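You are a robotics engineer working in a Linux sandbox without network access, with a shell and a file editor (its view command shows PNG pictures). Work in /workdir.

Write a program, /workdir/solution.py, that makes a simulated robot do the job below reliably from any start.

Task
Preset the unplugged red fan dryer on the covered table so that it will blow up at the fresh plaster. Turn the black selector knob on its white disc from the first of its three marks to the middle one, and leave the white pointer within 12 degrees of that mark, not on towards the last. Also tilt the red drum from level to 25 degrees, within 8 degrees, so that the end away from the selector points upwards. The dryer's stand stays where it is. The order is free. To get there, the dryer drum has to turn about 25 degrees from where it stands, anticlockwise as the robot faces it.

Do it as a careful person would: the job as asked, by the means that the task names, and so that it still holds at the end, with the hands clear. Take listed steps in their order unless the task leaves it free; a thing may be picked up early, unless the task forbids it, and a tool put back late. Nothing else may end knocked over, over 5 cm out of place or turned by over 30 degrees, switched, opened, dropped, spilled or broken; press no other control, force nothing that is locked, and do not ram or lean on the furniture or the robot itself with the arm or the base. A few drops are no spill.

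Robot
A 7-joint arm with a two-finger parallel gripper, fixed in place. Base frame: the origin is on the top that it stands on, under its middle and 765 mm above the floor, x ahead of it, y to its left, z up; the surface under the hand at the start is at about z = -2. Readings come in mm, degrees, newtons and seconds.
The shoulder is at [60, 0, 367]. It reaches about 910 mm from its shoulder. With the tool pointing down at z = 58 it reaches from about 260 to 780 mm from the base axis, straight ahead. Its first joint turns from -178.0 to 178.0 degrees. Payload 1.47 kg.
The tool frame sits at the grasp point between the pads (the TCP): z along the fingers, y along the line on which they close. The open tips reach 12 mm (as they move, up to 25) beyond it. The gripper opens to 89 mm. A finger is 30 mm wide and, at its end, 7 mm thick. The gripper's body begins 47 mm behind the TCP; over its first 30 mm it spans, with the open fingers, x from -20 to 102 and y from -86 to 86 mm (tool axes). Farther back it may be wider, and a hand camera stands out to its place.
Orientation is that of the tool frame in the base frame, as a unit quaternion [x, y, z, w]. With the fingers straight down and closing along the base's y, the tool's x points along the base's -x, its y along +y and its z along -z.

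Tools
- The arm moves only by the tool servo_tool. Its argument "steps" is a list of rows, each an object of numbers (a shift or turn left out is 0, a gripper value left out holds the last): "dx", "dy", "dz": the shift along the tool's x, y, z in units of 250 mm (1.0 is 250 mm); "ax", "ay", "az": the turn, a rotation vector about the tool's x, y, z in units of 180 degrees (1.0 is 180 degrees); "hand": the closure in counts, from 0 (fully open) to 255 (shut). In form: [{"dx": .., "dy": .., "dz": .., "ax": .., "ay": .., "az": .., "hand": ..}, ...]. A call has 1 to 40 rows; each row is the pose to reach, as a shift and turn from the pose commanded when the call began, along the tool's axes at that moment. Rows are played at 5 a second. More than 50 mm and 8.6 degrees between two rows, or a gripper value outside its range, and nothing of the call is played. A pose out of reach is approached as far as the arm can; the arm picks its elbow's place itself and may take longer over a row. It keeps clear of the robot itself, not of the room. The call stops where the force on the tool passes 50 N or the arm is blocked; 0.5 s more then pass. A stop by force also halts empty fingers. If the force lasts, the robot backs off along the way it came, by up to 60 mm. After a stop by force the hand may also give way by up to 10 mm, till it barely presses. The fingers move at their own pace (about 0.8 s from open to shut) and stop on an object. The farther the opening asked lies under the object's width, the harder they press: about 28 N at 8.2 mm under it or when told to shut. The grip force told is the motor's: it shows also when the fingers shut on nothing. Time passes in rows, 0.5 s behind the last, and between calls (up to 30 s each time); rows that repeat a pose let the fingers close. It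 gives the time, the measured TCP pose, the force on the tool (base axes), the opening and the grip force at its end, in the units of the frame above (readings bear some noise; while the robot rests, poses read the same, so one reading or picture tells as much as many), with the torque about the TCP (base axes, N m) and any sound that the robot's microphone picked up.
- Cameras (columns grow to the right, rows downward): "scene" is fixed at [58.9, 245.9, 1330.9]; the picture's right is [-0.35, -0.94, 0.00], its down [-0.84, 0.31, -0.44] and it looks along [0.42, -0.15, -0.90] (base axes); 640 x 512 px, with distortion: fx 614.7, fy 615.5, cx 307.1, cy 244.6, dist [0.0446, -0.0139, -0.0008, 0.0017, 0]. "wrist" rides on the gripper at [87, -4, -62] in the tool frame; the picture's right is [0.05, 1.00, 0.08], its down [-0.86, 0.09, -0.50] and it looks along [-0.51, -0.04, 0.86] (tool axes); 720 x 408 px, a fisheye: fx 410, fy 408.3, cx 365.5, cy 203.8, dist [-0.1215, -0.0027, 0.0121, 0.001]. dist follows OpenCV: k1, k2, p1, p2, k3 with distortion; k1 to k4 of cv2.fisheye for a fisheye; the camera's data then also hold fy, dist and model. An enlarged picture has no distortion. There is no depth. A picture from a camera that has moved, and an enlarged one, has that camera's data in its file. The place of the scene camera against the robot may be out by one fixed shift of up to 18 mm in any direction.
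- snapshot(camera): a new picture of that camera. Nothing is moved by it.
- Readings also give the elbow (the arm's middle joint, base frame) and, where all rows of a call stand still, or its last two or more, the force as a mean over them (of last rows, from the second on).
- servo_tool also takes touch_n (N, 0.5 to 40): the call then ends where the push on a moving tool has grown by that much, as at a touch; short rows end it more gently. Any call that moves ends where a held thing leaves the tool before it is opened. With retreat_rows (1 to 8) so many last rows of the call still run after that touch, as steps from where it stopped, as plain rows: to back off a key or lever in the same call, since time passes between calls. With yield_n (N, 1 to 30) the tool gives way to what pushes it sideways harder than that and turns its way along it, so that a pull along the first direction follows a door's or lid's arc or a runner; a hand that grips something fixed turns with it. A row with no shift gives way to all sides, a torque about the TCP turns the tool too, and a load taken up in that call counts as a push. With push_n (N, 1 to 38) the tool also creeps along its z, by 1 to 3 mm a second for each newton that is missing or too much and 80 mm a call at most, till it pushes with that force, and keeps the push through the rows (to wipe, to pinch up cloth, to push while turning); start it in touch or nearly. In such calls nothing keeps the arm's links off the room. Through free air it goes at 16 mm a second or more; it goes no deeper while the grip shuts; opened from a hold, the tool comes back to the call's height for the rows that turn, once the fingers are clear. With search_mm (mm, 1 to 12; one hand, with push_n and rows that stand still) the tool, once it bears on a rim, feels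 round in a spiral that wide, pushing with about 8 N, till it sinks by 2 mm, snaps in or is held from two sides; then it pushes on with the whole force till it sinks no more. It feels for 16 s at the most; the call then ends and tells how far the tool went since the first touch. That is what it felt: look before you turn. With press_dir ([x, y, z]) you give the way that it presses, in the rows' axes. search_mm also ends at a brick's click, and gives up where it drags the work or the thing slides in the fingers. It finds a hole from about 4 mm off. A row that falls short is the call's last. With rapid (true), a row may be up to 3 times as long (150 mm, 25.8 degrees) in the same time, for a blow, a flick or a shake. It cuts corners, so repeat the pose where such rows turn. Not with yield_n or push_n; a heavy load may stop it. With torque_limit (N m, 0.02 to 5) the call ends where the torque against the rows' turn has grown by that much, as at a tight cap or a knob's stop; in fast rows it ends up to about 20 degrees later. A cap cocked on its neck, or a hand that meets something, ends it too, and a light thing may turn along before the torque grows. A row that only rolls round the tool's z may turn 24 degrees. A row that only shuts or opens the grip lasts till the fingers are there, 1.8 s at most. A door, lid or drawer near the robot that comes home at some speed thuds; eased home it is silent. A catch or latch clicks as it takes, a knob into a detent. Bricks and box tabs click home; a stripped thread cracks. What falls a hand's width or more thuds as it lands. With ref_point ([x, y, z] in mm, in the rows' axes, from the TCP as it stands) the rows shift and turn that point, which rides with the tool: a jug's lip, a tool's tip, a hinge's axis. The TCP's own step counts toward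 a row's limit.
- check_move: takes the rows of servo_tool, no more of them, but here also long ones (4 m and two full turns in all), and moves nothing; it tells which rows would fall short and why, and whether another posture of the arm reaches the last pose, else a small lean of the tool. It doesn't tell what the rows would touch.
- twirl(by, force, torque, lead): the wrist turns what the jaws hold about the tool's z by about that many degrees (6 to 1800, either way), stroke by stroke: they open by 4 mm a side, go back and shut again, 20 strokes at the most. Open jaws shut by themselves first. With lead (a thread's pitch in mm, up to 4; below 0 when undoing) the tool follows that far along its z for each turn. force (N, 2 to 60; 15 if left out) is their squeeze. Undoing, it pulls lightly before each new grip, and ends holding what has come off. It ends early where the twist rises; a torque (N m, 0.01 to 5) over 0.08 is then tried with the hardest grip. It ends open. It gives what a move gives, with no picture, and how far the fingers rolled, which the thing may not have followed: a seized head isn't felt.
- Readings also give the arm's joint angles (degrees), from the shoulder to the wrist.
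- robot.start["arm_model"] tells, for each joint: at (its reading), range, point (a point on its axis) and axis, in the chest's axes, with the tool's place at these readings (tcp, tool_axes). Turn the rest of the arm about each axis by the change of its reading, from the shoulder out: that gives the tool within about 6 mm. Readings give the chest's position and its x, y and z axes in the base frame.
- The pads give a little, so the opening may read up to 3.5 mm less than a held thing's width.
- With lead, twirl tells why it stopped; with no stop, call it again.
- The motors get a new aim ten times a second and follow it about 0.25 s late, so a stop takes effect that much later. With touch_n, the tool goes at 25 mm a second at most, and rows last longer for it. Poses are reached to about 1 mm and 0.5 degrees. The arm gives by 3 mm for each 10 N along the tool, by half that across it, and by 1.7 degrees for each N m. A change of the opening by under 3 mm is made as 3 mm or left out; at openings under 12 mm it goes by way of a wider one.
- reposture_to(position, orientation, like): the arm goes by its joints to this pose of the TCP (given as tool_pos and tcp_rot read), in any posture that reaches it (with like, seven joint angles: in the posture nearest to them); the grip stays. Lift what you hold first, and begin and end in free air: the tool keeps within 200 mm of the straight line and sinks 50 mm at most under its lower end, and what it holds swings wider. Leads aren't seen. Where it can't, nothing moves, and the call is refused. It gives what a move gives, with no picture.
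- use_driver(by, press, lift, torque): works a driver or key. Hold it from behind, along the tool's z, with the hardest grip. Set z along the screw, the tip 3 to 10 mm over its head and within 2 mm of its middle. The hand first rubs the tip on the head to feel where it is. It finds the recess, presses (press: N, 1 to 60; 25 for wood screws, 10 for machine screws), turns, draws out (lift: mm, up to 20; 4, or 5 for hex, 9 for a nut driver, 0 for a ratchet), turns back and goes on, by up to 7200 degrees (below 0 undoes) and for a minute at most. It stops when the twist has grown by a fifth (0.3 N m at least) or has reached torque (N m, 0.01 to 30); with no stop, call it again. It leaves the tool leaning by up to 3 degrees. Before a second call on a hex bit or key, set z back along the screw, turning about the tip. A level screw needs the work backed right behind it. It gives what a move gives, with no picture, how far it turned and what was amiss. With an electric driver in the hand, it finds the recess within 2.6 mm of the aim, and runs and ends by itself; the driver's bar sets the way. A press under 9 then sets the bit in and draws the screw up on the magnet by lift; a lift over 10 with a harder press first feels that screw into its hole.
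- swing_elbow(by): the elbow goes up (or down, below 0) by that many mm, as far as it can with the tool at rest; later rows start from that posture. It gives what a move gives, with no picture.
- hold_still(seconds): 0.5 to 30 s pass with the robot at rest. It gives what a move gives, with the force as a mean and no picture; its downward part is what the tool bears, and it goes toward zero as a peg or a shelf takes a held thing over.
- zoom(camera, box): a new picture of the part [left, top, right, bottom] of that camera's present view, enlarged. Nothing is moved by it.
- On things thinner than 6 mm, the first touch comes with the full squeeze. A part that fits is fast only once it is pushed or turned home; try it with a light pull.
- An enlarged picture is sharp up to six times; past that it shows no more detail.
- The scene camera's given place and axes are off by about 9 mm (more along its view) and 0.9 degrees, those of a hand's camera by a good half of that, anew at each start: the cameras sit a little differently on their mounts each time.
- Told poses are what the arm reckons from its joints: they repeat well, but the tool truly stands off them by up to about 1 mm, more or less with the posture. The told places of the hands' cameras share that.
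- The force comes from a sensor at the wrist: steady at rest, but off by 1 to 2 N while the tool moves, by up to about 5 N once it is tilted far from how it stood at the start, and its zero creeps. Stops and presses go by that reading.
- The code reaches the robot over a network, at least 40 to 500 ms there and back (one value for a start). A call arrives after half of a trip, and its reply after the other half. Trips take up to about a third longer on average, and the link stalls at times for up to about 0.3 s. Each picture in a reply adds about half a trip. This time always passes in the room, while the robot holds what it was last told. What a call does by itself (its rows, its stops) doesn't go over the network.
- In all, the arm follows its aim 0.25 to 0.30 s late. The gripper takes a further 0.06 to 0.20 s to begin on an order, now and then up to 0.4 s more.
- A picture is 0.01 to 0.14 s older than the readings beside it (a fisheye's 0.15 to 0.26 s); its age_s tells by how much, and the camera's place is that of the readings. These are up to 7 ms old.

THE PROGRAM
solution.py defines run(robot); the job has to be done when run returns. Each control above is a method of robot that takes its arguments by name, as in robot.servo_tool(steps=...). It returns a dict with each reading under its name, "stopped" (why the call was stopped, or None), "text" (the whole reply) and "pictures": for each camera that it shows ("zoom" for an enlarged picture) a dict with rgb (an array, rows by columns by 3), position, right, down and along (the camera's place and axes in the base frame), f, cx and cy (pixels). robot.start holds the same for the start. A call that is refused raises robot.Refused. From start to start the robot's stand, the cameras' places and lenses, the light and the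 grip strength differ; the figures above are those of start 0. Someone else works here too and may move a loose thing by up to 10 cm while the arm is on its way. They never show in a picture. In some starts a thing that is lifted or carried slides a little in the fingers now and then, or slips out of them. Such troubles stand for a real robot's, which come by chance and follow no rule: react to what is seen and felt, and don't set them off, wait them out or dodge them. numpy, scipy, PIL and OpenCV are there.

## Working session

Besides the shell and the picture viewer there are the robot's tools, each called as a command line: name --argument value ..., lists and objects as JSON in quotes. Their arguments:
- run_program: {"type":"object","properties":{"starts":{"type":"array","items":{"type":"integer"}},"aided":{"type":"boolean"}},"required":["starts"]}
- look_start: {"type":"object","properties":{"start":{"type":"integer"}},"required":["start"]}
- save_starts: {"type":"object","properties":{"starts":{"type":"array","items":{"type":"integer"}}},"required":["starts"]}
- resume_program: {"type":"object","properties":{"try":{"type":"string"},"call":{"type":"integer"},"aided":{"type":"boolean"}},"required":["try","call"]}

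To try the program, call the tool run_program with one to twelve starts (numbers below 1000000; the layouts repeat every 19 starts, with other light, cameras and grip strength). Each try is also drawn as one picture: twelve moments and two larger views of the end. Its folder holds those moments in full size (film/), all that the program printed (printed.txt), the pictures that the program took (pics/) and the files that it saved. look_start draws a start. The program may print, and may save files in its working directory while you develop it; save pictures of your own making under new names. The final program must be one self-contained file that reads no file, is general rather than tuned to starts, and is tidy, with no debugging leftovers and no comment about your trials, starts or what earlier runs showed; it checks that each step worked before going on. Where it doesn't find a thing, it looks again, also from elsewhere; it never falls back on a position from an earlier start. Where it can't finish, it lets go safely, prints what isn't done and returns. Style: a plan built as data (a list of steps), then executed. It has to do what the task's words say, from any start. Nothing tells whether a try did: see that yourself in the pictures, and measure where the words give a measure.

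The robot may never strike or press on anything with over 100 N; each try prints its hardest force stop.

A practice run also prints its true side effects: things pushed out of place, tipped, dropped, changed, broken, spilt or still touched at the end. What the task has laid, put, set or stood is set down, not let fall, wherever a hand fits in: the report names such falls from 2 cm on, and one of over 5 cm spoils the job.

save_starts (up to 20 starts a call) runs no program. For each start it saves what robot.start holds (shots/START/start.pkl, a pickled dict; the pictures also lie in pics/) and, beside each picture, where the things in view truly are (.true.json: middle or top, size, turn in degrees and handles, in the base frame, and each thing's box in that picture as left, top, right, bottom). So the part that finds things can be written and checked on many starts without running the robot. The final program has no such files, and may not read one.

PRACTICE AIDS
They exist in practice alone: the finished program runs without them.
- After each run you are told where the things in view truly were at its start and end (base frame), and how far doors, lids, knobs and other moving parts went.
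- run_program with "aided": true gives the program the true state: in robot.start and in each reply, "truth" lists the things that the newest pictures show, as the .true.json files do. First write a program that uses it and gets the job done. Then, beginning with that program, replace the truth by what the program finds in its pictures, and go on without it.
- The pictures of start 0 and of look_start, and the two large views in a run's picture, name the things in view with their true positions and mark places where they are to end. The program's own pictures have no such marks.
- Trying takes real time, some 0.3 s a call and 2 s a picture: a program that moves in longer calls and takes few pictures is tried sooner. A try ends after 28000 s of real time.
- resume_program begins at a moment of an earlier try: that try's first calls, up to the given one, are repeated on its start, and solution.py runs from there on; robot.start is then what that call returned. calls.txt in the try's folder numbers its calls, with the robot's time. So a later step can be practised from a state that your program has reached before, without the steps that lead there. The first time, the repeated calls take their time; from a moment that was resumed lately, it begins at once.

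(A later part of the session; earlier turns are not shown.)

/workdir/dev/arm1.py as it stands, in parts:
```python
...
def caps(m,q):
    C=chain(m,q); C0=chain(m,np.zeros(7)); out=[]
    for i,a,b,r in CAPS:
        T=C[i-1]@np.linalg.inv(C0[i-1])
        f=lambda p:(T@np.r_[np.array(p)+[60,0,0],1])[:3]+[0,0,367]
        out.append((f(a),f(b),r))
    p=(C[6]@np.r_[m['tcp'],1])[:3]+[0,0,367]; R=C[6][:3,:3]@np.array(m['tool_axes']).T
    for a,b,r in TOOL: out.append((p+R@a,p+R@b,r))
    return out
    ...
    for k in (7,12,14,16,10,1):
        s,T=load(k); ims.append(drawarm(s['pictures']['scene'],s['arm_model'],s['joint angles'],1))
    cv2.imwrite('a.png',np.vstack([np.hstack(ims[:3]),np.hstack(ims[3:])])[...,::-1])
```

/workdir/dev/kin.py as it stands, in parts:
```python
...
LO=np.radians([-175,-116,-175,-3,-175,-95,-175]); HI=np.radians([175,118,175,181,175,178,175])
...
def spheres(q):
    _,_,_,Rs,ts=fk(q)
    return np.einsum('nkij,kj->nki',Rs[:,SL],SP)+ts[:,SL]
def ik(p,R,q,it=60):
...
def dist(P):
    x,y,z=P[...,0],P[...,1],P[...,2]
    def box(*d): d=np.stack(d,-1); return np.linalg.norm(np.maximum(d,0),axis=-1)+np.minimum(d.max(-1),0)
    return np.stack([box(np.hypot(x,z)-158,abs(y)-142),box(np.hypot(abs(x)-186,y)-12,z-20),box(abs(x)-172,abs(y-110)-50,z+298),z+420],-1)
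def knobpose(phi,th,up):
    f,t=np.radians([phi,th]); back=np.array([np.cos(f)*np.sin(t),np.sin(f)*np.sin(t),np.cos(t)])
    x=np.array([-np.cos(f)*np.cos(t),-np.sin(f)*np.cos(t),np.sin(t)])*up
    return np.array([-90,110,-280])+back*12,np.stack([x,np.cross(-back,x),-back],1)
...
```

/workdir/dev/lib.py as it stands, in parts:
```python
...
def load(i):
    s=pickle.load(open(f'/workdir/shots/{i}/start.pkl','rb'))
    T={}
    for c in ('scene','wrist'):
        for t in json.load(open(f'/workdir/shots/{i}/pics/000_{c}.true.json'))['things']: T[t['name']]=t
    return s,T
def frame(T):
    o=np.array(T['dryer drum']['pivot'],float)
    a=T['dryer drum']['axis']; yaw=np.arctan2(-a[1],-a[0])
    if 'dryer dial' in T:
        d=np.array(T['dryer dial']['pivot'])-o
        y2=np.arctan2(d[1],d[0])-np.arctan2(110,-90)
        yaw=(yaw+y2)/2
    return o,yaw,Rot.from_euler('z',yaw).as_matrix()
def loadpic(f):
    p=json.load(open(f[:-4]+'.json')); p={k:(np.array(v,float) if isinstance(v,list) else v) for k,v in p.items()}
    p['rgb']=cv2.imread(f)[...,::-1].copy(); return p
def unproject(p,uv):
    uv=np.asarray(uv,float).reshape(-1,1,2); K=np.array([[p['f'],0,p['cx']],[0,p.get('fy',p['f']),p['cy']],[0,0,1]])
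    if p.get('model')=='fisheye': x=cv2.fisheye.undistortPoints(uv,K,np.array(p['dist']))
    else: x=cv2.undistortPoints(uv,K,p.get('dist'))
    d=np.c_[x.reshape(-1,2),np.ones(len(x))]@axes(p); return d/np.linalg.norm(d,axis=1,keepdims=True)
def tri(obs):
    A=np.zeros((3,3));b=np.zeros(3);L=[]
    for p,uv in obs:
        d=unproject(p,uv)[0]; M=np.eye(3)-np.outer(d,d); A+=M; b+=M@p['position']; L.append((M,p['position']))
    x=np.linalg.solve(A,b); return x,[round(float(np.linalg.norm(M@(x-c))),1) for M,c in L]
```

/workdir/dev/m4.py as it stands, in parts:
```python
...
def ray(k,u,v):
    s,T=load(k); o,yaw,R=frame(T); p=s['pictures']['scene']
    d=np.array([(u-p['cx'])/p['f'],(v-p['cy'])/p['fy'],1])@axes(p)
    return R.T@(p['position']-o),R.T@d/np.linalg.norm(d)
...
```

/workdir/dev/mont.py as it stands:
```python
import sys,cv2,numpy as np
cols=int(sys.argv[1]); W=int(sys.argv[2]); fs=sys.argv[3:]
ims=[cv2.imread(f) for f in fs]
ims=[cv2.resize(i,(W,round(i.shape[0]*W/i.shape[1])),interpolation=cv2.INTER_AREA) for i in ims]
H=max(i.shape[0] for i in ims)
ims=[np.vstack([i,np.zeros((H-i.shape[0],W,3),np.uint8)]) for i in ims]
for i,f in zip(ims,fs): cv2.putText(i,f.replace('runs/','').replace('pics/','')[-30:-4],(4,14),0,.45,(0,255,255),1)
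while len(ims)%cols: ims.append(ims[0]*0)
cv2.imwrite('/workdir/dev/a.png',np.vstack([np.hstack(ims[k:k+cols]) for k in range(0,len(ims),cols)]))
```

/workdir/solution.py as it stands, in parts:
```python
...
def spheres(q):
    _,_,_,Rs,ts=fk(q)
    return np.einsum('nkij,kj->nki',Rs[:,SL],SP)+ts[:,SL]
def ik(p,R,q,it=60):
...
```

run_program --starts '[17,13]' --aided true

```text
start 17: the program ran to its end; ended at 15 s after 9 calls; force stops 0; side effects: none; picture: runs/007_start17/film.png
truly, at the start (base frame, mm): dryer dial middle [452.0, 338.0, 127.0], turned to 0.0 degrees (shut 0.0, open 140.0); dryer drum middle [534.0, 221.0, 412.0], turned to 0.0 degrees (shut 0.0, open 40.0); dryer fan middle [534.0, 231.0, 412.0], turned to -0.0 degrees (shut 0.0, open 360.0)
truly, at the end (base frame, mm): dryer dial middle [452.0, 338.0, 127.0], turned to 0.0 degrees (shut 0.0, open 140.0); dryer drum middle [534.0, 221.0, 412.0], turned to 0.0 degrees (shut 0.0, open 40.0)
truly, parts that move: dryer dial turns from 0 (shut) to 140 (open) degrees: 0 at the start, 0 to 0 on the way, 0 at the end; dryer drum turns from 0 (shut) to 40 (open) degrees: 0 at the start, 0 to 0 on the way, 0 at the end; dryer fan turns from 0 (shut) to 360 (open) degrees: -0 at the start, -0 to -0 on the way, -0 at the end
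6
[ 203.17738694   61.4104262  1047.6649785 ]
[ -12.7   27.3 -153.9   -1.4  -52.1  124.4  -21.9] [122.1, -29.9, -67.2, 42.5, 68.6, 119.4, -44.9] None 4.9
[ -45.76361728 -345.30777252  794.00371918]
[   2.2   31.  -116.4   70.4  -43.4  121.7  -25.5] [1.9, 30.8, -116.2, 69.9, -43.4, 122.0, -25.6] None 9.9
[ 203.17738694   61.4104262  1047.6649785 ]
[ -12.7   27.3 -153.9   -1.4  -52.1  124.4  -21.9] [-13.5, 27.2, -148.5, -2.0, -56.9, 124.5, -21.8] None 12.7
[ 203.17738694   61.4104262  1047.6649785 ]
[ -12.7   27.3 -153.9   -1.4  -52.1  124.4  -21.9] [-13.5, 27.2, -148.5, -1.8, -56.9, 124.5, -21.8] None 14.3

start 13: the program ran to its end; ended at 15 s after 9 calls; force stops 0; side effects: none; picture: runs/007_start13/film.png
truly, at the start (base frame, mm): dryer dial middle [338.0, -325.0, 125.0], turned to 0.0 degrees (shut 0.0, open 140.0); dryer drum middle [236.0, -424.0, 411.0], turned to 0.0 degrees (shut 0.0, open 40.0)
truly, at the end (base frame, mm): dryer dial middle [338.0, -325.0, 125.0], turned to 0.0 degrees (shut 0.0, open 140.0); dryer drum middle [236.0, -424.0, 411.0], turned to 0.0 degrees (shut 0.0, open 40.0)
truly, parts that move: dryer dial turns from 0 (shut) to 140 (open) degrees: 0 at the start, 0 to 0 on the way, 0 at the end; dryer drum turns from 0 (shut) to 40 (open) degrees: 0 at the start, 0 to 0 on the way, 0 at the end
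6
[ 203.17738694   61.4104262  1047.6649785 ]
[ -12.7   27.3 -153.9   -1.4  -52.1  124.4  -21.9] [122.6, -29.7, -68.0, 42.0, 69.1, 119.8, -45.0] None 5.1
[ -45.76361728 -345.30777252  794.00371918]
[   2.2   31.  -116.4   70.4  -43.4  121.7  -25.5] [2.3, 31.1, -116.7, 70.6, -43.5, 121.6, -25.6] None 10.2
[ 203.17738694   61.4104262  1047.6649785 ]
[ -12.7   27.3 -153.9   -1.4  -52.1  124.4  -21.9] [-12.4, 27.7, -150.1, -0.7, -55.9, 124.5, -21.6] None 13.1
[ 203.17738694   61.4104262  1047.6649785 ]
[ -12.7   27.3 -153.9   -1.4  -52.1  124.4  -21.9] [-12.6, 27.7, -150.1, -0.7, -55.8, 124.6, -21.8] None 14.8
```

```bash
cd /workdir && python3 dev/mont.py 2 720 $(ls runs/007_start17/pics/*wrist.png | tail -4) $(ls runs/007_start13/pics/*wrist.png | tail -4)
```

```text
(no output)
```

View /workdir/dev/a.png

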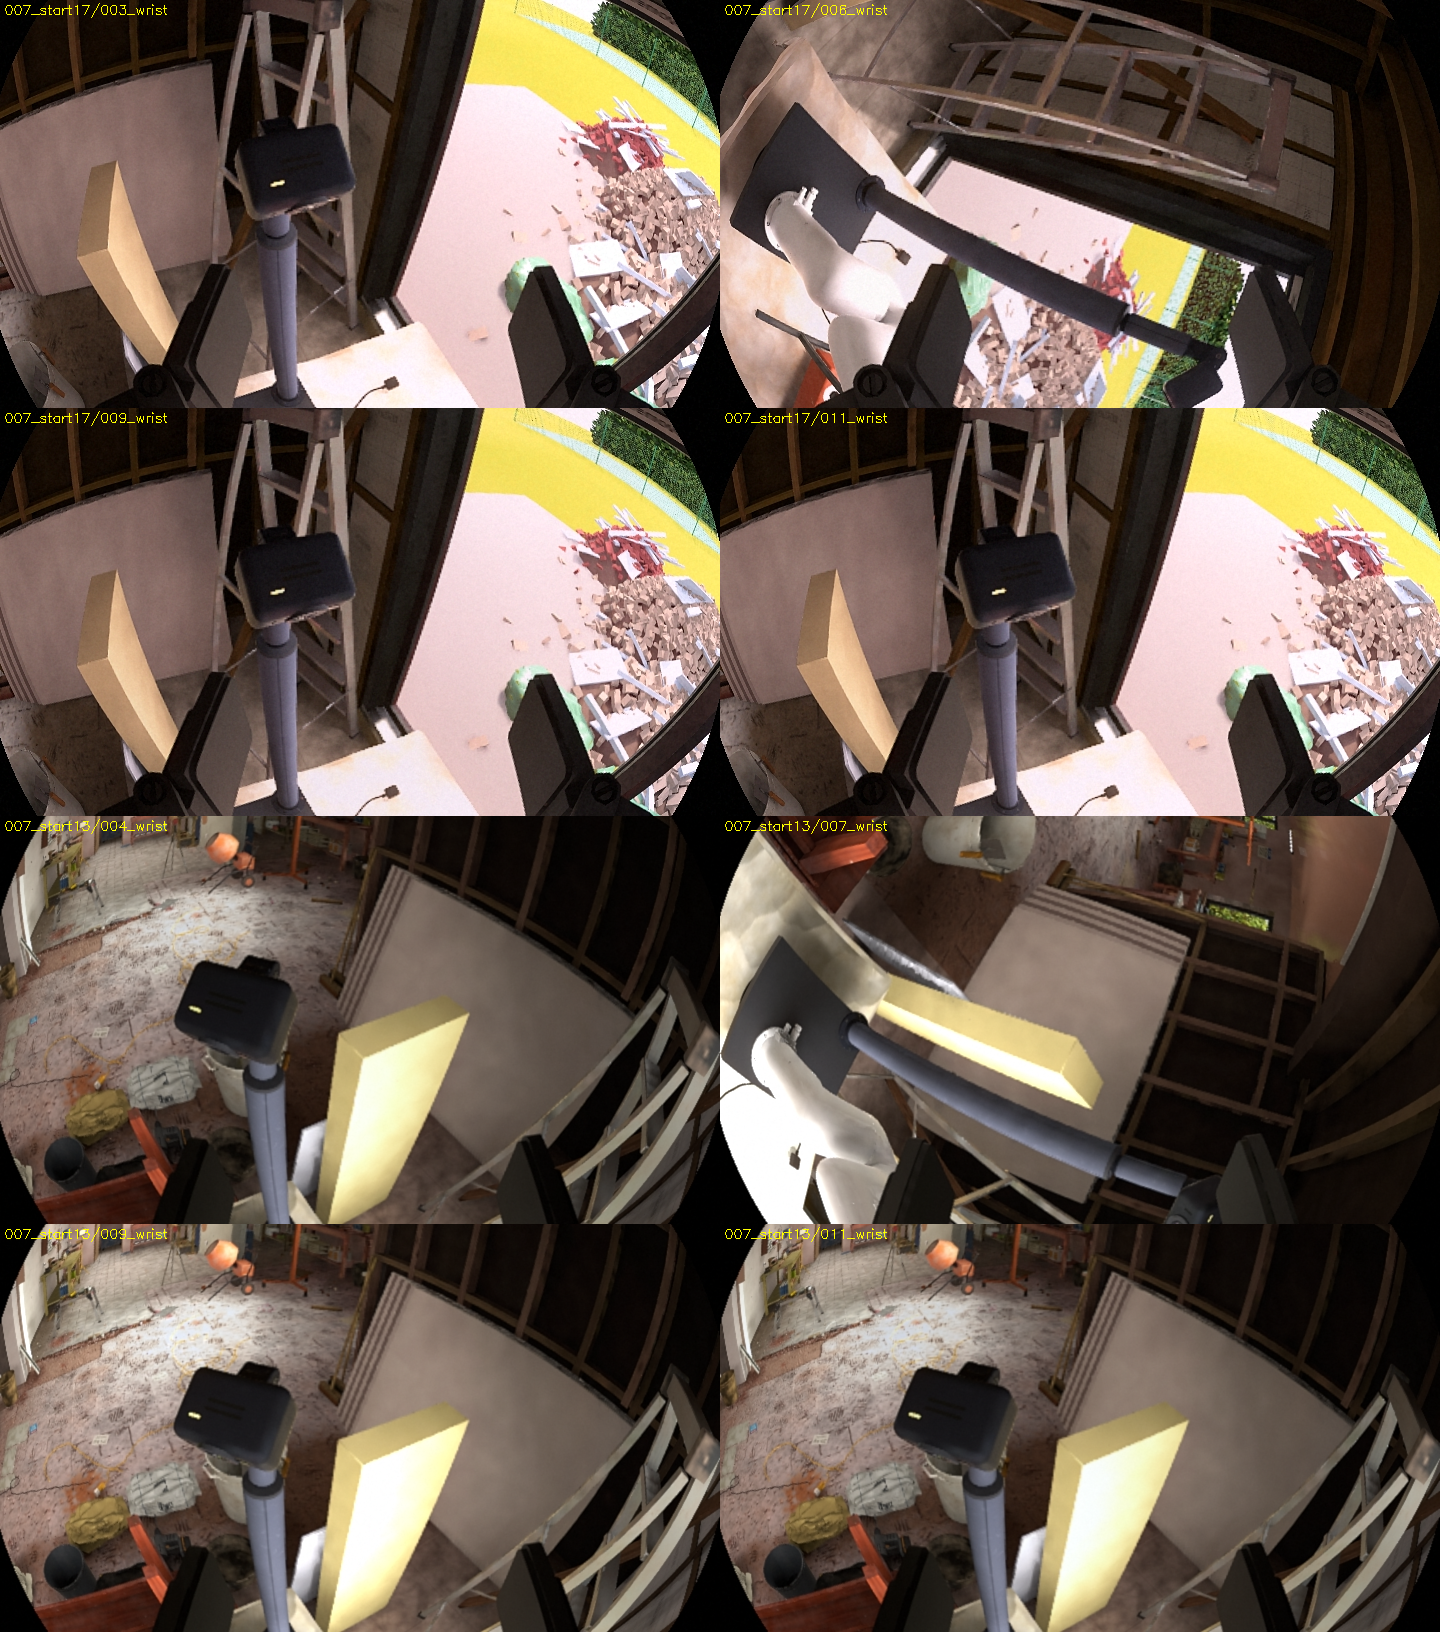

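```bash
cd /workdir/dev && python3 - <<'E'
from lib import *
D='/workdir/runs/007_start17/pics/'
a=loadpic(D+'003_wrist.png'); b=loadpic(D+'006_wrist.png')
print('collar',tri([(a,(275,237)),(b,(402,320))]))
d=unproject(b,(145,192))[0]; print(b['position']-d*b['position'][2]/d[2])
print('head',tri([(a,(297,175)),(b,(472,385))]))
s,T=load(17); o17,_,R17=frame(T); a17=a
D='/workdir/runs/007_start13/pics/'
a=loadpic(D+'004_wrist.png'); b=loadpic(D+'007_wrist.png')
print('collar',tri([(a,(262,262)),(b,(392,347))]))
d=unproject(b,(131,214))[0]; print(b['position']-d*b['position'][2]/d[2])
s,T=load(13); o,_,R=frame(T)
for u,v in (((338,219),(357,221)),((364,247),(341,249)),((469,198),(372,293))):
    x,e=tri([(a,u),(b,v)]); print('board top',R.T@(x-o),e)
E
```

```text
collar (array([-110.99,  172.04,  704.04]), [1.0, 1.0])
[-108.56  220.56    0.  ]
head (array([-61.47, 177.09, 836.14]), [2.4, 2.4])
collar (array([-91.51, 161.07, 708.25]), [0.6, 0.6])
[-104.07  238.02    0.  ]
board top [-913.37 -520.72   56.55] [3.2, 3.2]
board top [-929.2  -441.7    37.15] [11.0, 11.0]
board top [-1277.75  -418.43    58.41] [3.1, 3.1]
```

```bash
cd /workdir/dev && cat > k2.py <<'E'
from kin import *
import sys
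def kp(phi,th,s=0):
    p,R=knobpose(phi,th,-1); f=np.radians(phi)
    return np.array([-90,110,-297+10])-R@[15,0,25]+s*np.array([np.cos(f)*.95,np.sin(f)*.95,.3]),R
rng=np.random.default_rng(0)
for k in (0,4,6,9,17,13,7):
  s,T=load(k); o,yaw,Rd=frame(T); print('start',k,s['joint angles'])
  for th in (48,52,56):
    path=[kp(160,th,s=x) for x in (60,30)]+[kp(f,th) for f in range(160,89,-5)]+[kp(88,th)]+[kp(90,th,s=x) for x in (20,40)]
    q=rng.uniform(LO,HI,(400,7)); good=np.ones(400,bool); Q=[]
    for n,(p,R) in enumerate(path):
        q,ok=ik(o+Rd@p,Rd@R,q,60 if n==0 else 10); good&=ok; Q.append(q)
    if not good.any(): print(th,'none'); continue
    Q=np.array(Q)[:,good]
    S=np.array([spheres(q) for q in Q])
    d=dist((S-o)@Rd).min(-1)-SR; da=d[:,:,SL<6].min((0,2)); dh=d[:,:,SL==6].min((0,2))
    dm=(np.hypot(S[...,0]+105,S[...,1]-170)-25-SR).min((0,2))
    m=np.degrees(np.minimum(Q-LO,HI-Q).min((0,2)))
    for i in np.argsort(-np.minimum(np.minimum(da,dm),2*m))[:2]:
        print('  ',th,'arm',da[i].round(),'hand',dh[i].round(),'mast',dm[i].round(),'lim',m[i].round(),np.degrees(Q[0,i]).round(),np.degrees(Q[-4,i]).round())
E
python3 k2.py
```

```text
start 0 [89.2, -53.6, -32.5, 96.4, -33.0, 127.4, -133.0]
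   48 arm 19.0 hand 12.0 mast 20.0 lim 32.0 [-32. -24. 101. 149. -47.  35. -49.] [-84. -48. 131. 104.   3.  79. -46.]
   48 arm 19.0 hand 12.0 mast 22.0 lim 32.0 [-32. -23. 102. 149. -48.  36. -48.] [-84. -48. 131. 104.   3.  79. -46.]
   52 arm 33.0 hand 11.0 mast 51.0 lim 34.0 [-44. -16. 116. 147. -58.  46. -38.] [-88. -49. 136. 100.  -1.  83. -43.]
   52 arm 33.0 hand 11.0 mast 42.0 lim 34.0 [134.  15. -62. 147. -59.  46. -38.] [ 92.  48. -44. 100.  -2.  83. -43.]
   56 arm 52.0 hand 9.0 mast 80.0 lim 29.0 [-65. -13. 139. 145. -65.  54. -32.] [-94. -48. 145.  96.  -8.  88. -38.]
   56 arm 52.0 hand 9.0 mast 78.0 lim 30.0 [-63. -13. 138. 145. -64.  54. -32.] [-94. -48. 144.  96.  -7.  88. -38.]
start 4 [55.4, -35.7, -22.9, 99.7, -14.4, 113.1, -149.2]
   48 arm 19.0 hand 12.0 mast 28.0 lim 32.0 [-57. -33. 129. 125. -38.  39. -58.] [-95. -66. 141.  61.   5.  99. -45.]
   48 arm 19.0 hand 12.0 mast 28.0 lim 34.0 [122.  33. -51. 125. -38.  39. -58.] [ 85.  66. -39.  61.   5.  99. -45.]
52 none
56 none
start 6 [60.5, -36.7, -24.5, 99.7, -15.6, 113.7, -145.9]
   48 arm 19.0 hand 12.0 mast 31.0 lim 27.0 [-45. -30.  92. 154. -56.  21. -51.] [-99. -46. 132. 106.  -3.  73. -50.]
   48 arm 19.0 hand 12.0 mast 36.0 lim 27.0 [135.  28. -87. 154. -57.  22. -50.] [ 81.  46. -48. 106.  -3.  73. -49.]
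   52 arm 34.0 hand 11.0 mast 39.0 lim 28.0 [-46. -28.  97. 153. -64.  26. -42.] [-100.  -49.  134.  103.   -5.   77.  -48.]
   52 arm 33.0 hand 11.0 mast 74.0 lim 30.0 [ 55.   4.  -4. 151. -82.  51. -32.] [ 47.  37.  -7. 102. -29.  84. -30.]
   56 arm 53.0 hand 9.0 mast 71.0 lim 30.0 [ 69.   6. -15. 151. -83.  54. -29.] [ 56.  42. -17.  99. -25.  85. -33.]
   56 arm 53.0 hand 9.0 mast 70.0 lim 30.0 [ 69.   6. -15. 151. -83.  54. -29.] [ 56.  42. -17.  99. -25.  85. -33.]
start 9 [-95.6, -49.5, 32.6, 97.4, 29.4, 123.6, 124.3]
   48 arm 6.0 hand 12.0 mast 8.0 lim 32.0 [-53. -34. 134. 121. -33.  48. -55.] [-89. -64. 141.  64.   8. 101. -38.]
   48 arm 5.0 hand 12.0 mast 9.0 lim 42.0 [127.  34. -45. 121. -33.  48. -55.] [ 91.  64. -38.  64.   8. 101. -38.]
52 none
56 none
start 17 [77.4, -46.7, -32.1, 97.9, -26.9, 121.1, -140.6]
   48 arm 23.0 hand 12.0 mast 36.0 lim 37.0 [-62. -37. 123. 127. -31.  35. -63.] [-103.  -66.  136.   64.    8.   98.  -46.]
   48 arm 23.0 hand 12.0 mast 36.0 lim 44.0 [118.  37. -57. 127. -31.  35. -63.] [ 77.  66. -44.  64.   8.  98. -46.]
52 none
56 none
start 13 [57.4, -38.1, -26.4, 99.5, -17.5, 114.5, -151.3]
   48 arm 50.0 hand 12.0 mast 53.0 lim 27.0 [  72.   84.  -76.  147.   63.   39. -130.] [ 24.  89. -84.  99.  43.  94. -78.]
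   48 arm 50.0 hand 12.0 mast 63.0 lim 30.0 [  67.   62.  -75.  151.   32.   23. -109.] [ 22.  75. -74. 100.  31.  86. -70.]
   52 arm 61.0 hand 11.0 mast 59.0 lim 31.0 [  69.   68.  -73.  150.   36.   25. -108.] [ 21.  80. -75.  96.  31.  90. -70.]
   52 arm 61.0 hand 11.0 mast 59.0 lim 31.0 [  69.   69.  -73.  150.   36.   25. -108.] [ 21.  80. -75.  96.  31.  90. -70.]
   56 arm 60.0 hand 9.0 mast 69.0 lim 31.0 [ 62.  46. -76. 150. -28.  24. -59.] [  9.  61. -53.  94.   6.  86. -51.]
   56 arm 63.0 hand 9.0 mast 68.0 lim 30.0 [ 63.  49. -76. 151. -22.  23. -63.] [ 10.  62. -55.  94.   8.  86. -53.]
start 7 [-81.7, -44.2, 31.2, 98.4, 24.4, 119.0, 134.2]
   48 arm 43.0 hand 12.0 mast 56.0 lim 28.0 [ -79.  -83.  101.  129.   49.   46. -117.] [-129.  -86.   99.   72.   41.  105.  -65.]
   48 arm 40.0 hand 12.0 mast 61.0 lim 33.0 [ -80.  -76.  103.  130.   40.   41. -111.] [-129.  -82.  103.   73.   36.  103.  -63.]
   52 arm 53.0 hand 11.0 mast 56.0 lim 31.0 [ -79.  -78.  104.  130.   38.   41. -108.] [-132.  -84.  104.   67.   35.  107.  -62.]
   52 arm 55.0 hand 11.0 mast 52.0 lim 26.0 [ -78.  -85.  102.  129.   46.   46. -113.] [-132.  -87.   99.   67.   38.  109.  -64.]
   56 arm 65.0 hand 9.0 mast 53.0 lim 26.0 [ -78.  -81.  105.  129.   35.   41. -103.] [-135.  -86.  104.   60.   32.  111.  -60.]
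   56 arm 59.0 hand 9.0 mast 58.0 lim 26.0 [-79. -75. 106. 130.  26.  38. -97.] [-136.  -84.  108.   61.   29.  110.  -58.]
```

```bash
cd /workdir && cat > dev/core.py <<'E'
import numpy as np
import cv2
from scipy.optimize import least_squares
from scipy.spatial.transform import Rotation

X, Y, Z = np.eye(3)
DRUM_RADIUS, DRUM_HALF_LENGTH = 158.0, 142.0
DISC = np.array([-90.0, 110.0, -297.0])

LINKS = [
    (1, (0, 0, 0), (0, 90, 0), 48),
    (2, (0, 95, 0), (0, 85, 115), 42), (2, (0, 85, 115), (0, 0, 115), 46), (2, (0, 0, 115), (0, 0, 220), 48),
    (3, (0, 0, 220), (52, 0, 293), 46), (3, (52, 0, 293), (52, -80, 293), 45),
    (4, (52, -82, 293), (-25, -75, 370), 40), (4, (-25, -75, 370), (-25, 0, 370), 44),
    (4, (-25, 0, 370), (-25, 0, 500), 45),
    (5, (-25, -10, 495), (-25, -66, 570), 30), (5, (-25, -66, 570), (-25, -62, 635), 30),
    (6, (-25, -55, 635), (-25, 0, 635), 42), (6, (-25, 0, 635), (-101, 0, 630), 42),
    (6, (-101, 0, 630), (-101, 0, 730), 42),
]
HAND = [
    ((0, 0, -150), (0, 0, -120), 38), ((0, -30, -110), (0, 30, -110), 28), ((0, -35, -68), (0, 35, -68), 22),
    ((35, 0, -125), (92, 0, -72), 8), ((93, 0, -73), (93, 0, -73), 20), ((-45, -15, -115), (-45, 15, -115), 20),
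    ((0, -25, -5), (0, -50, -55), 17), ((0, 25, -5), (0, 50, -55), 17), ((0, -22, 10), (0, 22, 10), 17),
]

class Unfinished(Exception):
    pass

def turn(axis, degrees):
    return Rotation.from_rotvec(np.radians(degrees) * np.asarray(axis, float)).as_matrix()

def pose(position=(0, 0, 0), rotation=np.eye(3)):
    m = np.eye(4); m[:3, :3], m[:3, 3] = rotation, position
    return m

def swing(point, axis, degrees):
    r = turn(axis, degrees)
    return pose(point - r @ point, r)

def carry(frame, points):
    return np.asarray(points, float) @ frame[:3, :3].T + frame[:3, 3]

def gap(a, b):
    d = np.linalg.inv(a) @ b
    return d[:3, 3], Rotation.from_matrix(d[:3, :3]).as_rotvec(degrees=True)

def line(a, b, mm=25.0, degrees=6.0):
    shift, spin = gap(a, b)
    n = int(max(np.linalg.norm(shift) / mm, np.linalg.norm(spin) / degrees)) + 1
    return [a @ pose(shift * k / n, turn(spin, k / n)) for k in range(1, n + 1)]

def outside(*excess):
    e = np.stack(excess, -1)
    return np.linalg.norm(np.maximum(e, 0), axis=-1) + np.minimum(e.max(-1), 0)

class Dryer:
    def __init__(self, origin, yaw, tilt=0.0):
        self.origin, self.yaw, self.tilt = np.array(origin, float), yaw, tilt
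    @property
    def stand(self): return pose(self.origin, turn(Z, self.yaw))
    @property
    def drum(self): return self.stand @ pose(rotation=turn(-X, self.tilt))
    def distance(self, points):
        x, y, z = np.moveaxis(carry(np.linalg.inv(self.stand), points), -1, 0)
        parts = [outside(np.hypot(abs(x) - 186, y) - 12, z - 20), outside(abs(x) - 172, abs(y - 110) - 50, z + 298), z + 395]
        x, y, z = np.moveaxis(carry(np.linalg.inv(self.drum), points), -1, 0)
        parts += [outside(np.hypot(x, z) - DRUM_RADIUS, abs(y) - DRUM_HALF_LENGTH), outside(abs(x) - 65, abs(y) - 9, abs(z - 180) - 30)]
        return np.min(parts, 0)

class Arm:
    def __init__(self, start):
        m = start["arm_model"]
        self.low, self.high = np.radians(m["range"]).T
        self.at = np.radians(m["at"])
        self.points = np.array(m["point"]) + start["chest position"]
        self.axes = np.array(m["axis"]) / np.linalg.norm(m["axis"], axis=1, keepdims=True)
        self.tool = pose(np.add(m["tcp"], start["chest position"]), Rotation.from_matrix(np.transpose(m["tool_axes"])).as_matrix())
        upright = self.links(np.zeros((1, 7)))[0]
        caps = [(k - 1, carry(np.linalg.inv(upright[k - 1]), self.points[0] + [a, b]), r) for k, a, b, r in LINKS]
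        caps += [(6, carry(self.tool, [a, b]), r) for a, b, r in HAND]
        balls = [(k, c, r) for k, (a, b), r in caps for c in np.linspace(a, b, int(np.linalg.norm(b - a) / r * 1.2) + 2)]
        self.owner, self.centres, self.radii = (np.array(c) for c in zip(*balls))

    def links(self, q):
        frame, frames = np.eye(4), []
        for k, (point, axis) in enumerate(zip(self.points, self.axes)):
            step = np.tile(np.eye(4), (len(q), 1, 1))
            step[:, :3, :3] = Rotation.from_rotvec(np.outer(q[:, k] - self.at[k], axis)).as_matrix()
            step[:, :3, 3] = point - step[:, :3, :3] @ point
            frame = frame @ step
            frames.append(frame)
        return np.stack(frames, 1)

    def tool_pose(self, q):
        return self.links(q[None])[0, 6] @ self.tool

    def solve(self, target, q, rounds):
        for _ in range(rounds):
            links = self.links(q)
            tool = links[:, 6] @ self.tool
            axes = np.einsum("nkij,kj->nki", links[..., :3, :3], self.axes)
            points = np.einsum("nkij,kj->nki", links[..., :3, :3], self.points) + links[..., :3, 3]
            jt = np.concatenate([np.cross(axes, tool[:, None, :3, 3] - points) / 300, axes], -1)
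            miss = np.c_[(target[:3, 3] - tool[:, :3, 3]) / 300, Rotation.from_matrix(target[:3, :3] @ tool[:, :3, :3].swapaxes(1, 2)).as_rotvec()]
            step = (jt @ np.linalg.solve(jt.swapaxes(1, 2) @ jt + 1e-3 * np.eye(6), miss[..., None]))[..., 0]
            q = np.clip(q + step / np.maximum(1, abs(step).max(1, keepdims=True) / 0.4), self.low, self.high)
        return q, np.linalg.norm(miss, axis=1) < 2e-3

    def balls(self, q):
        links = self.links(q)[:, self.owner]
        return np.einsum("nkij,kj->nki", links[..., :3, :3], self.centres) + links[..., :3, 3]

    def parts(self, q, dryer):
        c = self.balls(q)
        x, y, z = np.moveaxis(c, -1, 0)
        mast = np.minimum(outside(np.hypot(x + 105, y - 170) - 25, z - 880), np.linalg.norm(c - (-65, 170, 836), axis=-1) - 80)
        column = np.where(self.owner >= 4, outside(np.hypot(x - 60, y) - 70, z - 420), 1e3)
        d = dryer.distance(c) - self.radii
        hand = self.owner == 6
        limit = 2 * np.degrees(np.minimum(q - self.low, np.minimum(self.high, np.radians([180, 180, 180, 172, 180, 155, 180])) - q)).min(1)
        return np.stack([d[:, ~hand].min(1), (np.minimum(mast, column) - self.radii).min(1), limit, d[:, hand].min(1)], 1)

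    def room(self, q, dryer, hand=True):
        return self.parts(q, dryer)[:, :4 if hand else 3].min(1)

    def posture_for(self, path, dryer, now, rng, enough=60):
        q = np.vstack([now, rng.uniform(self.low, self.high, (300, 7))])
        first, ok = self.solve(path[0], q, 50)
        first = q = first[ok]
        room = np.full(len(q), float(enough))
        for target in path:
            q, ok = self.solve(target, q, 6)
            room = np.where(ok, np.minimum(room, self.room(q, dryer, hand=False)), -1e3)
        best = np.argmax(room - 2 * np.linalg.norm(first - now, axis=1))
        return first[best], room[best]

    def route(self, a, b, dryer, rng):
        ends = self.room(np.array([a, b]), dryer)
        def free(p, q):
            s = np.linspace(p, q, int(abs(q - p).max() / 0.04) + 2)
            need = np.minimum(45, np.minimum(ends[0] - 3 + 40 * np.linalg.norm(s - a, axis=1), ends[1] - 3 + 40 * np.linalg.norm(s - b, axis=1)))
            return (self.room(s, dryer) >= need).all()
        if free(a, b):
            return [a, b]
        for spread in (0.2, 0.4, 0.7, 1.0):
            vias = a + rng.uniform(0, 1, (300, 1)) * (b - a) + rng.normal(0, spread, (300, 7))
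            vias = vias[self.room(vias, dryer) > 55]
            for via in sorted(vias, key=lambda v: np.linalg.norm(v - a) + np.linalg.norm(v - b)):
                if free(a, via) and free(via, b):
                    return [a, via, b]
        raise Unfinished("no route")

def leaning(azimuth, lean):
    return turn(Z, azimuth) @ turn(Y, lean) @ turn(X, 180)

def knob_pose(dryer, az, lean=48, height=10, back=0):
    r = leaning(az, lean)
    return dryer.stand @ pose(DISC + height * Z - r @ (15, 0, 25) + turn(Z, az) @ (back * .85, 0, back * .52), r)

def view_pose(frame, point, az, elevation, distance, off=28):
    r = leaning(az, 90 - elevation - off)
    cam = point + turn(Z, az) @ turn(Y, -elevation) @ X * distance
    return frame @ pose(cam - r @ (90, 0, -62), r)

def project(p, P):
    c = (np.asarray(P, float) - p['position']) @ np.array([p['right'], p['down'], p['along']]).T
    x, y = c[..., 0] / c[..., 2], c[..., 1] / c[..., 2]
    d = p.get('dist'); m = p.get('model')
    if m == 'fisheye':
        r = np.hypot(c[..., 0], c[..., 1]) + 1e-9; t = np.arctan2(r, c[..., 2])
        td = t * (1 + d[0] * t**2 + d[1] * t**4 + d[2] * t**6 + d[3] * t**8)
        x, y = td * c[..., 0] / r, td * c[..., 1] / r
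    return np.stack([p['f'] * x + p['cx'], p.get('fy', p['f']) * y + p['cy']], -1)

class Bot:
    def __init__(self, robot):
        self.robot, self.now, self.arm, self.rng = robot, robot.start, Arm(robot.start), np.random.default_rng(0)
        T = {t['name']: t for t in robot.start['truth']}
        a = T['dryer drum']['axis']; d = np.subtract(T['dryer dial']['pivot'], T['dryer drum']['pivot'])
        yaw = np.degrees(np.arctan2(-a[1], -a[0]) + np.arctan2(d[1], d[0]) - np.arctan2(110, -90)) / 2
        self.dryer = Dryer(np.array(T['dryer dial']['pivot']) - turn(Z, yaw) @ (-90, 110, -295), yaw)
    @property
    def tool(self): return pose(self.now['tool_pos'], Rotation.from_quat(self.now['tcp_rot']).as_matrix())
    @property
    def q(self): return np.radians(self.now['joint angles'])
    def log(self, tag):
        r = self.now
        print(tag, r['time'], r['stopped'], 'q', np.round(r['joint angles']).astype(int), 'room', self.arm.parts(self.q[None], self.dryer)[0].round(), 'F', (self.dryer.stand[:3,:3].T@r['ft_force']).round(1), 'T', r['wrist_torque'], 'w', r['gripper_width'], r['grasp_force'], [t['now'] for t in r.get('truth', [])], {k:v for k,v in r.items() if 'sound' in k or 'hear' in k} or '')
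    def play(self, poses, hand=None, base=None, **kw):
        base = self.tool if base is None else base
        rows = []
        for p in poses:
            s, t = gap(base, p)
            rows.append(dict(zip(('dx', 'dy', 'dz', 'ax', 'ay', 'az'), np.r_[s / 250, t / 180].tolist())))
            if hand is not None: rows[-1]['hand'] = hand
        self.now = self.robot.servo_tool(steps=rows, **kw)
    def travel(self, path):
        q, room = self.arm.posture_for(path, self.dryer, self.q, self.rng)
        way = self.arm.route(self.q, q, self.dryer, self.rng)
        print('posture', np.degrees(q).round(), room, len(way))
        for a, b in zip(way, way[1:]):
            for s in np.linspace(a, b, int(abs(b - a).max() / 0.6) + 2)[1:]:
                t = self.arm.tool_pose(s)
                self.now = self.robot.reposture_to(position=t[:3, 3].tolist(), orientation=Rotation.from_matrix(t[:3, :3]).as_quat().tolist(), like=np.degrees(s).tolist())
                print('  hop', self.now['time'], self.now['stopped'], np.degrees(abs(self.q - s).max()).round(1), self.arm.parts(self.q[None], self.dryer)[0].round())
    def zoom(self, cam, point, radius):
        p = self.robot.snapshot(camera=cam)['pictures'][cam] if cam == 'wrist' else self.robot.start['pictures'][cam]
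        u, v = project(p, point); r = p['f'] * radius / np.linalg.norm(point - p['position']); h, w = p['rgb'].shape[:2]
        return self.robot.zoom(camera=cam, box=[int(max(0, u - r)), int(max(0, v - r)), int(min(w, u + r)), int(min(h, v + r))])['pictures']['zoom']
E
cat > dev/t1.py <<'E'
def run(robot):
    b = Bot(robot); d = b.dryer; disc = carry(d.stand, DISC)
    b.play(line(b.tool, pose((-20, 0, 50)) @ b.tool), hand=175); b.log('up')
    b.travel([view_pose(d.stand, DISC, 140, 45, 380)]); b.zoom('wrist', disc, 60)
    path = [knob_pose(d, 160, back=80), knob_pose(d, 160, back=40)] + [knob_pose(d, a) for a in range(160, 89, -10)]
    b.travel(path); b.zoom('wrist', disc, 50)
    q = b.q[None]
    for t in path:
        q, _ = b.arm.solve(t, q, 6); print('pred', np.degrees(q[0]).round())
    b.play(line(b.tool, knob_pose(d, 160, height=30), 10), touch_n=6); b.log('over'); b.zoom('wrist', disc + 15 * Z, 45)
    b.play(line(b.tool, knob_pose(d, 160, height=0), 1.5), touch_n=4); b.log('down'); print(gap(knob_pose(d, 160, height=0), b.tool), b.tool[2,3]-knob_pose(d, 160, height=0)[2,3])
    b.zoom('wrist', disc + 15 * Z, 45); b.zoom('scene', disc, 150)
    b.play([pose(2.5 * Z) @ b.tool] * 2); b.log('lift')
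    b.play([b.tool] * 3, hand=255); b.log('shut')
    for k in range(7):
        b.play([swing(disc, -Z, a) @ b.tool for a in (3.3, 6.6, 10, 10, 10)]); b.log('turn')
    print(b.now['text'])
    b.zoom('scene', disc, 150)
    b.play([b.tool] * 3, hand=175); b.log('open')
    b.play(line(b.tool, knob_pose(d, 90, back=50), 10)); b.log('out'); b.zoom('wrist', disc, 50)
E
cat dev/core.py dev/t1.py > solution.py
```

```text
(no output)
```

run_program --starts '[10]' --aided true

```text
start 10: the program crashed; ended at 13 s after 12 calls; force stops 0; side effects: none; picture: runs/008_start10/film.png
truly, at the start (base frame, mm): dryer dial middle [459.0, -105.0, 132.0], turned to 0.0 degrees (shut 0.0, open 140.0); dryer drum middle [435.0, -245.0, 417.0], turned to 0.0 degrees (shut 0.0, open 40.0)
truly, at the end (base frame, mm): dryer dial middle [459.0, -105.0, 132.0], turned to 0.0 degrees (shut 0.0, open 140.0); dryer drum middle [435.0, -245.0, 417.0], turned to 0.0 degrees (shut 0.0, open 40.0); fan dryer middle [435.0, -245.0, 223.0], turned -49.0 degrees; fan dryer cord middle [496.0, -58.0, 6.0]
truly, parts that move: dryer dial turns from 0 (shut) to 140 (open) degrees: 0 at the start, 0 to 0 on the way, 0 at the end; dryer drum turns from 0 (shut) to 40 (open) degrees: 0 at the start, 0 to 0 on the way, 0 at the end; dryer fan turns from 0 (shut) to 360 (open) degrees: -0 at the start, -0 to -0 on the way, -0 at the end
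up 1.2 None q [  72  -37  -28   87  -20  125 -142] room [136.  90.  60. 174.] F [ 0.4 -0.2 -0.5] T [0.06, 0.01, 0.0] w 28.1 0.1 [0.0, 0.0] 
posture [ 59. -14. -38. 124. -25.  76. -61.] 60.0 2
  hop 2.6 None 3.7 [167.  82.  94. 128.]
  hop 3.9 None 3.0 [158.  80. 121.  89.]
  hop 5.2 None 5.4 [105.  76.  96.  69.]
posture [112.  46. -89. 157.  -6.  24. -83.] 30.4967721141011 3
  hop 7.0 None 4.1 [128.  79.  86. 109.]
  hop 8.4 None 3.1 [177.  58.  75. 119.]
  hop 9.7 None 1.8 [96. 37. 30. 57.]
pred [112.  45. -90. 157.  -8.  24. -82.]
pred [100.  46. -83. 156.  -9.  15. -82.]
pred [ 87.  48. -77. 155. -11.   7. -82.]
pred [ 85.  48. -74. 149.  -7.  20. -78.]
pred [ 81.  48. -72. 142.  -4.  31. -75.]
pred [ 76.  49. -69. 135.  -0.  41. -72.]
pred [ 71.  51. -67. 128.   3.  51. -69.]
pred [ 65.  53. -65. 121.   7.  60. -66.]
pred [ 59.  55. -63. 114.  10.  69. -62.]
pred [ 54.  57. -62. 107.  13.  77. -58.]
Traceback (most recent call last):
  File "solution.py", line 219, in run
    b.play(line(b.tool, knob_pose(d, 160, height=30), 10), touch_n=6); b.log('over'); b.zoom('wrist', disc + 15 * Z, 45)
                                                                       ~~~~~^^^^^^^^
  File "solution.py", line 188, in log
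    print(tag, r['time'], r['stopped'], 'q', np.round(r['joint angles']).astype(int), 'room', self.arm.parts(self.q[None], self.dryer)[0].round(), 'F', (self.dryer.stand[:3,:3].T@r['ft_force']).round(1), 'T', r['wrist_torque'], 'w', r['gripper_width'], r['grasp_force'], [t['now'] for t in r.get('truth', [])], {k:v for k,v in r.items() if 'sound' in k or 'hear' in k} or '')
                                                                                                                                                                                                                                                                                ~^^^^^^^
KeyError: 'now'
```

```bash
cd /workdir && sed -i "s/\[t\['now'\] for t in r.get('truth', \[\])\]/[t['now'] for t in r.get('truth', []) if t['name'] in ('dryer dial','dryer drum')]/" dev/core.py && cat dev/core.py dev/t1.py > solution.py
```

```text
(no output)
```

run_program --starts '[7]' --aided true

```text
start 7: the program ran to its end; ended at 50 s after 36 calls; force stops 0; side effects: none; picture: runs/009_start7/film.png
truly, at the start (base frame, mm): dryer dial middle [548.0, -18.0, 132.0], turned to 0.0 degrees (shut 0.0, open 140.0); dryer drum middle [525.0, -158.0, 417.0], turned to 0.0 degrees (shut 0.0, open 40.0)
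truly, at the end (base frame, mm): dryer dial middle [548.0, -18.0, 132.0], turned to 69.6 degrees (shut 0.0, open 140.0); dryer drum middle [525.0, -158.0, 417.0], turned to 0.0 degrees (shut 0.0, open 40.0); fan dryer middle [525.0, -158.0, 223.0], turned -48.0 degrees; fan dryer cord middle [533.0, 19.0, 6.0]
truly, parts that move: dryer dial turns from 0 (shut) to 140 (open) degrees: 0 at the start, 0 to 69.6 on the way, 69.6 at the end; dryer drum turns from 0 (shut) to 40 (open) degrees: 0 at the start, 0 to 0 on the way, 0 at the end; dryer fan turns from 0 (shut) to 360 (open) degrees: -0 at the start, -0 to -0 on the way, -0 at the end
.2  0.2] T [0.0, -0.02, 0.04] w 28.2 0.0 [0.0, 0.0] 
down 27.6 stopped in row 14: the force on the tool changed by as much as was asked; the commanded pose now lies on the row's line, as far along as the tool got q [ -87  -85  103  129   56   40 -126] room [56. 83. 62. 19.] F [-0.5 -0.1  0.6] T [-0.01, -0.01, 0.01] w 28.2 0.1 [0.0, 0.0] 
(array([-9.72769886e+00,  7.14420422e-03, -9.10954204e+00]), array([-0.00284949,  0.04343268, -0.31498022])) 13.32456245886766
lift 30.2 None q [ -87  -85  103  129   56   40 -126] room [54. 83. 62. 21.] F [-0.1 -0.1  0.2] T [0.01, -0.02, 0.02] w 28.2 0.1 [0.0, 0.0] 
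shut 32.0 None q [ -87  -85  103  129   56   40 -125] room [55. 83. 62. 20.] F [1.  1.8 0.2] T [0.05, -0.08, 0.03] w 9.3 28.0 [-0.0, 0.0] 
turn 33.8 None q [ -90  -87  101  122   50   51 -115] room [52. 94. 58. 18.] F [3.5 3.3 0.4] T [0.04, 0.02, 0.09] w 9.0 28.1 [9.5, 0.0] 
turn 35.6 None q [ -95  -88   99  115   46   61 -106] room [ 51. 107.  56.  20.] F [ 3.4  2.9 -0.1] T [-0.01, -0.03, 0.1] w 9.0 27.9 [19.7, 0.0] 
turn 37.4 None q [-101  -89   97  107   43   71  -98] room [ 50. 121.  54.  19.] F [3.7 3.1 0. ] T [0.0, -0.07, 0.1] w 9.0 28.1 [29.7, 0.0] 
turn 39.2 None q [-107  -88   97   98   41   80  -90] room [ 51. 135.  55.  19.] F [ 3.8  3.4 -0.1] T [-0.05, 0.01, 0.06] w 9.0 28.0 [39.8, 0.0] 
turn 41.0 None q [-114  -88   97   90   40   89  -82] room [ 52. 149.  57.  18.] F [3.4 3.1 0.2] T [0.02, -0.08, 0.09] w 9.0 28.4 [49.8, 0.0] 
turn 42.8 None q [-122  -87   97   81   40   98  -74] room [ 52. 163.  59.  16.] F [ 0.2  0.9 -0.1] T [-0.02, -0.05, 0.05] w 9.0 28.2 [59.8, 0.0] 
turn 44.5 None q [-129  -86   98   72   40  106  -66] room [ 47. 164.  61.  13.] F [-0.3  0.6  0.5] T [0.02, -0.11, 0.03] w 9.0 28.2 [69.6, 0.0] 
time: 44.5
tool_pos: [554.6, -12.2, 163.3]
tcp_rot: [0.852, 0.327, -0.382, 0.144]
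ft_force: [0.3, 0.6, 0.5]
mean force: [0.17, 0.61, 0.51]
wrist_torque: [0.02, -0.11, 0.03]
gripper_width: 9.0
grasp_force: 28.2
joint angles: [-128.8, -85.7, 98.3, 72.4, 40.2, 105.7, -66.1]
elbow: [284.1, 194.9, 381.2]
joints allow a turn about the tool's z of: [250.0, -140.0]
chest position: [0.2, 0.1, 367.1]
chest axes: [[1.0, 0.0, -0.0001], [0.0, 1.0, 0.0], [0.0001, 0.0, 1.0]]
open 46.8 None q [-129  -86   98   72   40  106  -66] room [ 47. 164.  61.  14.] F [0.  0.  0.3] T [0.02, -0.03, 0.0] w 28.2 0.0 [69.6, 0.0] 
out 48.6 None q [-138  -84   99   54   40  114  -59] room [ 69. 164.  64.  41.] F [0.1 0.1 0. ] T [0.0, 0.0, -0.03] w 28.2 0.3 [69.6, 0.0]
```

```bash
cd /workdir && head -32 runs/009_start7/printed.txt | cut -c1-220; python3 dev/mont.py 4 460 $(ls runs/009_start7/pics/*zoom.png) $(ls runs/009_start7/pics/*wrist.png | sed -n 2p); ls runs/009_start7/pics/*.png | wc -l; ls runs/009_start7/pics/*zoom.png
```

```text
up 1.3 None q [-82 -39  29  87  22 126 135] room [176.  18.  58. 126.] F [-0.  -0.4 -0.2] T [0.03, -0.04, -0.01] w 28.2 0.0 [0.0, 0.0] 
posture [-34.  24.  70.  97. -37.  86. -49.] 60.0 3
  hop 3.0 None 2.5 [134.  59.  74.  70.]
  hop 4.6 None 2.5 [127.  88.  89.  51.]
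  hop 6.2 None 2.1 [150. 111. 104.  51.]
  hop 7.8 None 1.7 [214. 124. 120. 157.]
  hop 9.6 None 3.3 [150. 164. 129.  86.]
  hop 11.1 None 0.2 [ 94. 159. 138.  69.]
posture [ -76.  -89.   95.  128.   53.   54. -121.] 46.31473903333858 3
  hop 13.9 None 5.3 [169. 146. 139. 107.]
  hop 15.5 None 2.1 [188.  59. 128. 125.]
  hop 17.1 None 2.6 [118.  76. 106.  81.]
  hop 18.7 None 3.8 [96. 49. 61. 57.]
pred [ -76.  -85.   96.  129.   50.   51. -119.]
pred [ -81.  -86.  100.  129.   53.   46. -122.]
pred [ -87.  -86.  104.  129.   57.   41. -125.]
pred [ -90.  -88.  101.  122.   51.   51. -115.]
pred [ -95.  -90.   99.  115.   47.   62. -106.]
pred [-101.  -90.   97.  107.   44.   71.  -98.]
pred [-107.  -90.   97.   98.   42.   81.  -90.]
pred [-114.  -89.   96.   90.   41.   89.  -82.]
pred [-121.  -88.   97.   81.   41.   98.  -74.]
pred [-129.  -87.   97.   72.   42.  106.  -66.]
over 23.1 None q [ -86  -85  101  129   55   42 -126] room [48. 81. 62. 17.] F [-0.1 -0.2  0.2] T [0.0, -0.02, 0.04] w 28.2 0.0 [0.0, 0.0] 
down 27.6 stopped in row 14: the force on the tool changed by as much as was asked; the commanded pose now lies on the row's line, as far along as the tool got q [ -87  -85  103  129   56   40 -126] room [56. 83. 62. 19.
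(array([-9.72769886e+00,  7.14420422e-03, -9.10954204e+00]), array([-0.00284949,  0.04343268, -0.31498022])) 13.32456245886766
lift 30.2 None q [ -87  -85  103  129   56   40 -126] room [54. 83. 62. 21.] F [-0.1 -0.1  0.2] T [0.01, -0.02, 0.02] w 28.2 0.1 [0.0, 0.0] 
shut 32.0 None q [ -87  -85  103  129   56   40 -125] room [55. 83. 62. 20.] F [1.  1.8 0.2] T [0.05, -0.08, 0.03] w 9.3 28.0 [-0.0, 0.0] 
turn 33.8 None q [ -90  -87  101  122   50   51 -115] room [52. 94. 58. 18.] F [3.5 3.3 0.4] T [0.04, 0.02, 0.09] w 9.0 28.1 [9.5, 0.0] 
turn 35.6 None q [ -95  -88   99  115   46   61 -106] room [ 51. 107.  56.  20.] F [ 3.4  2.9 -0.1] T [-0.01, -0.03, 0.1] w 9.0 27.9 [19.7, 0.0] 
turn 37.4 None q [-101  -89   97  107   43   71  -98] room [ 50. 121.  54.  19.] F [3.7 3.1 0. ] T [0.0, -0.07, 0.1] w 9.0 28.1 [29.7, 0.0] 
turn 39.2 None q [-107  -88   97   98   41   80  -90] room [ 51. 135.  55.  19.] F [ 3.8  3.4 -0.1] T [-0.05, 0.01, 0.06] w 9.0 28.0 [39.8, 0.0] 
14
runs/009_start7/pics/011_zoom.png
runs/009_start7/pics/018_zoom.png
runs/009_start7/pics/022_zoom.png
runs/009_start7/pics/025_zoom.png
runs/009_start7/pics/027_zoom.png
runs/009_start7/pics/040_zoom.png
runs/009_start7/pics/044_zoom.png
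```

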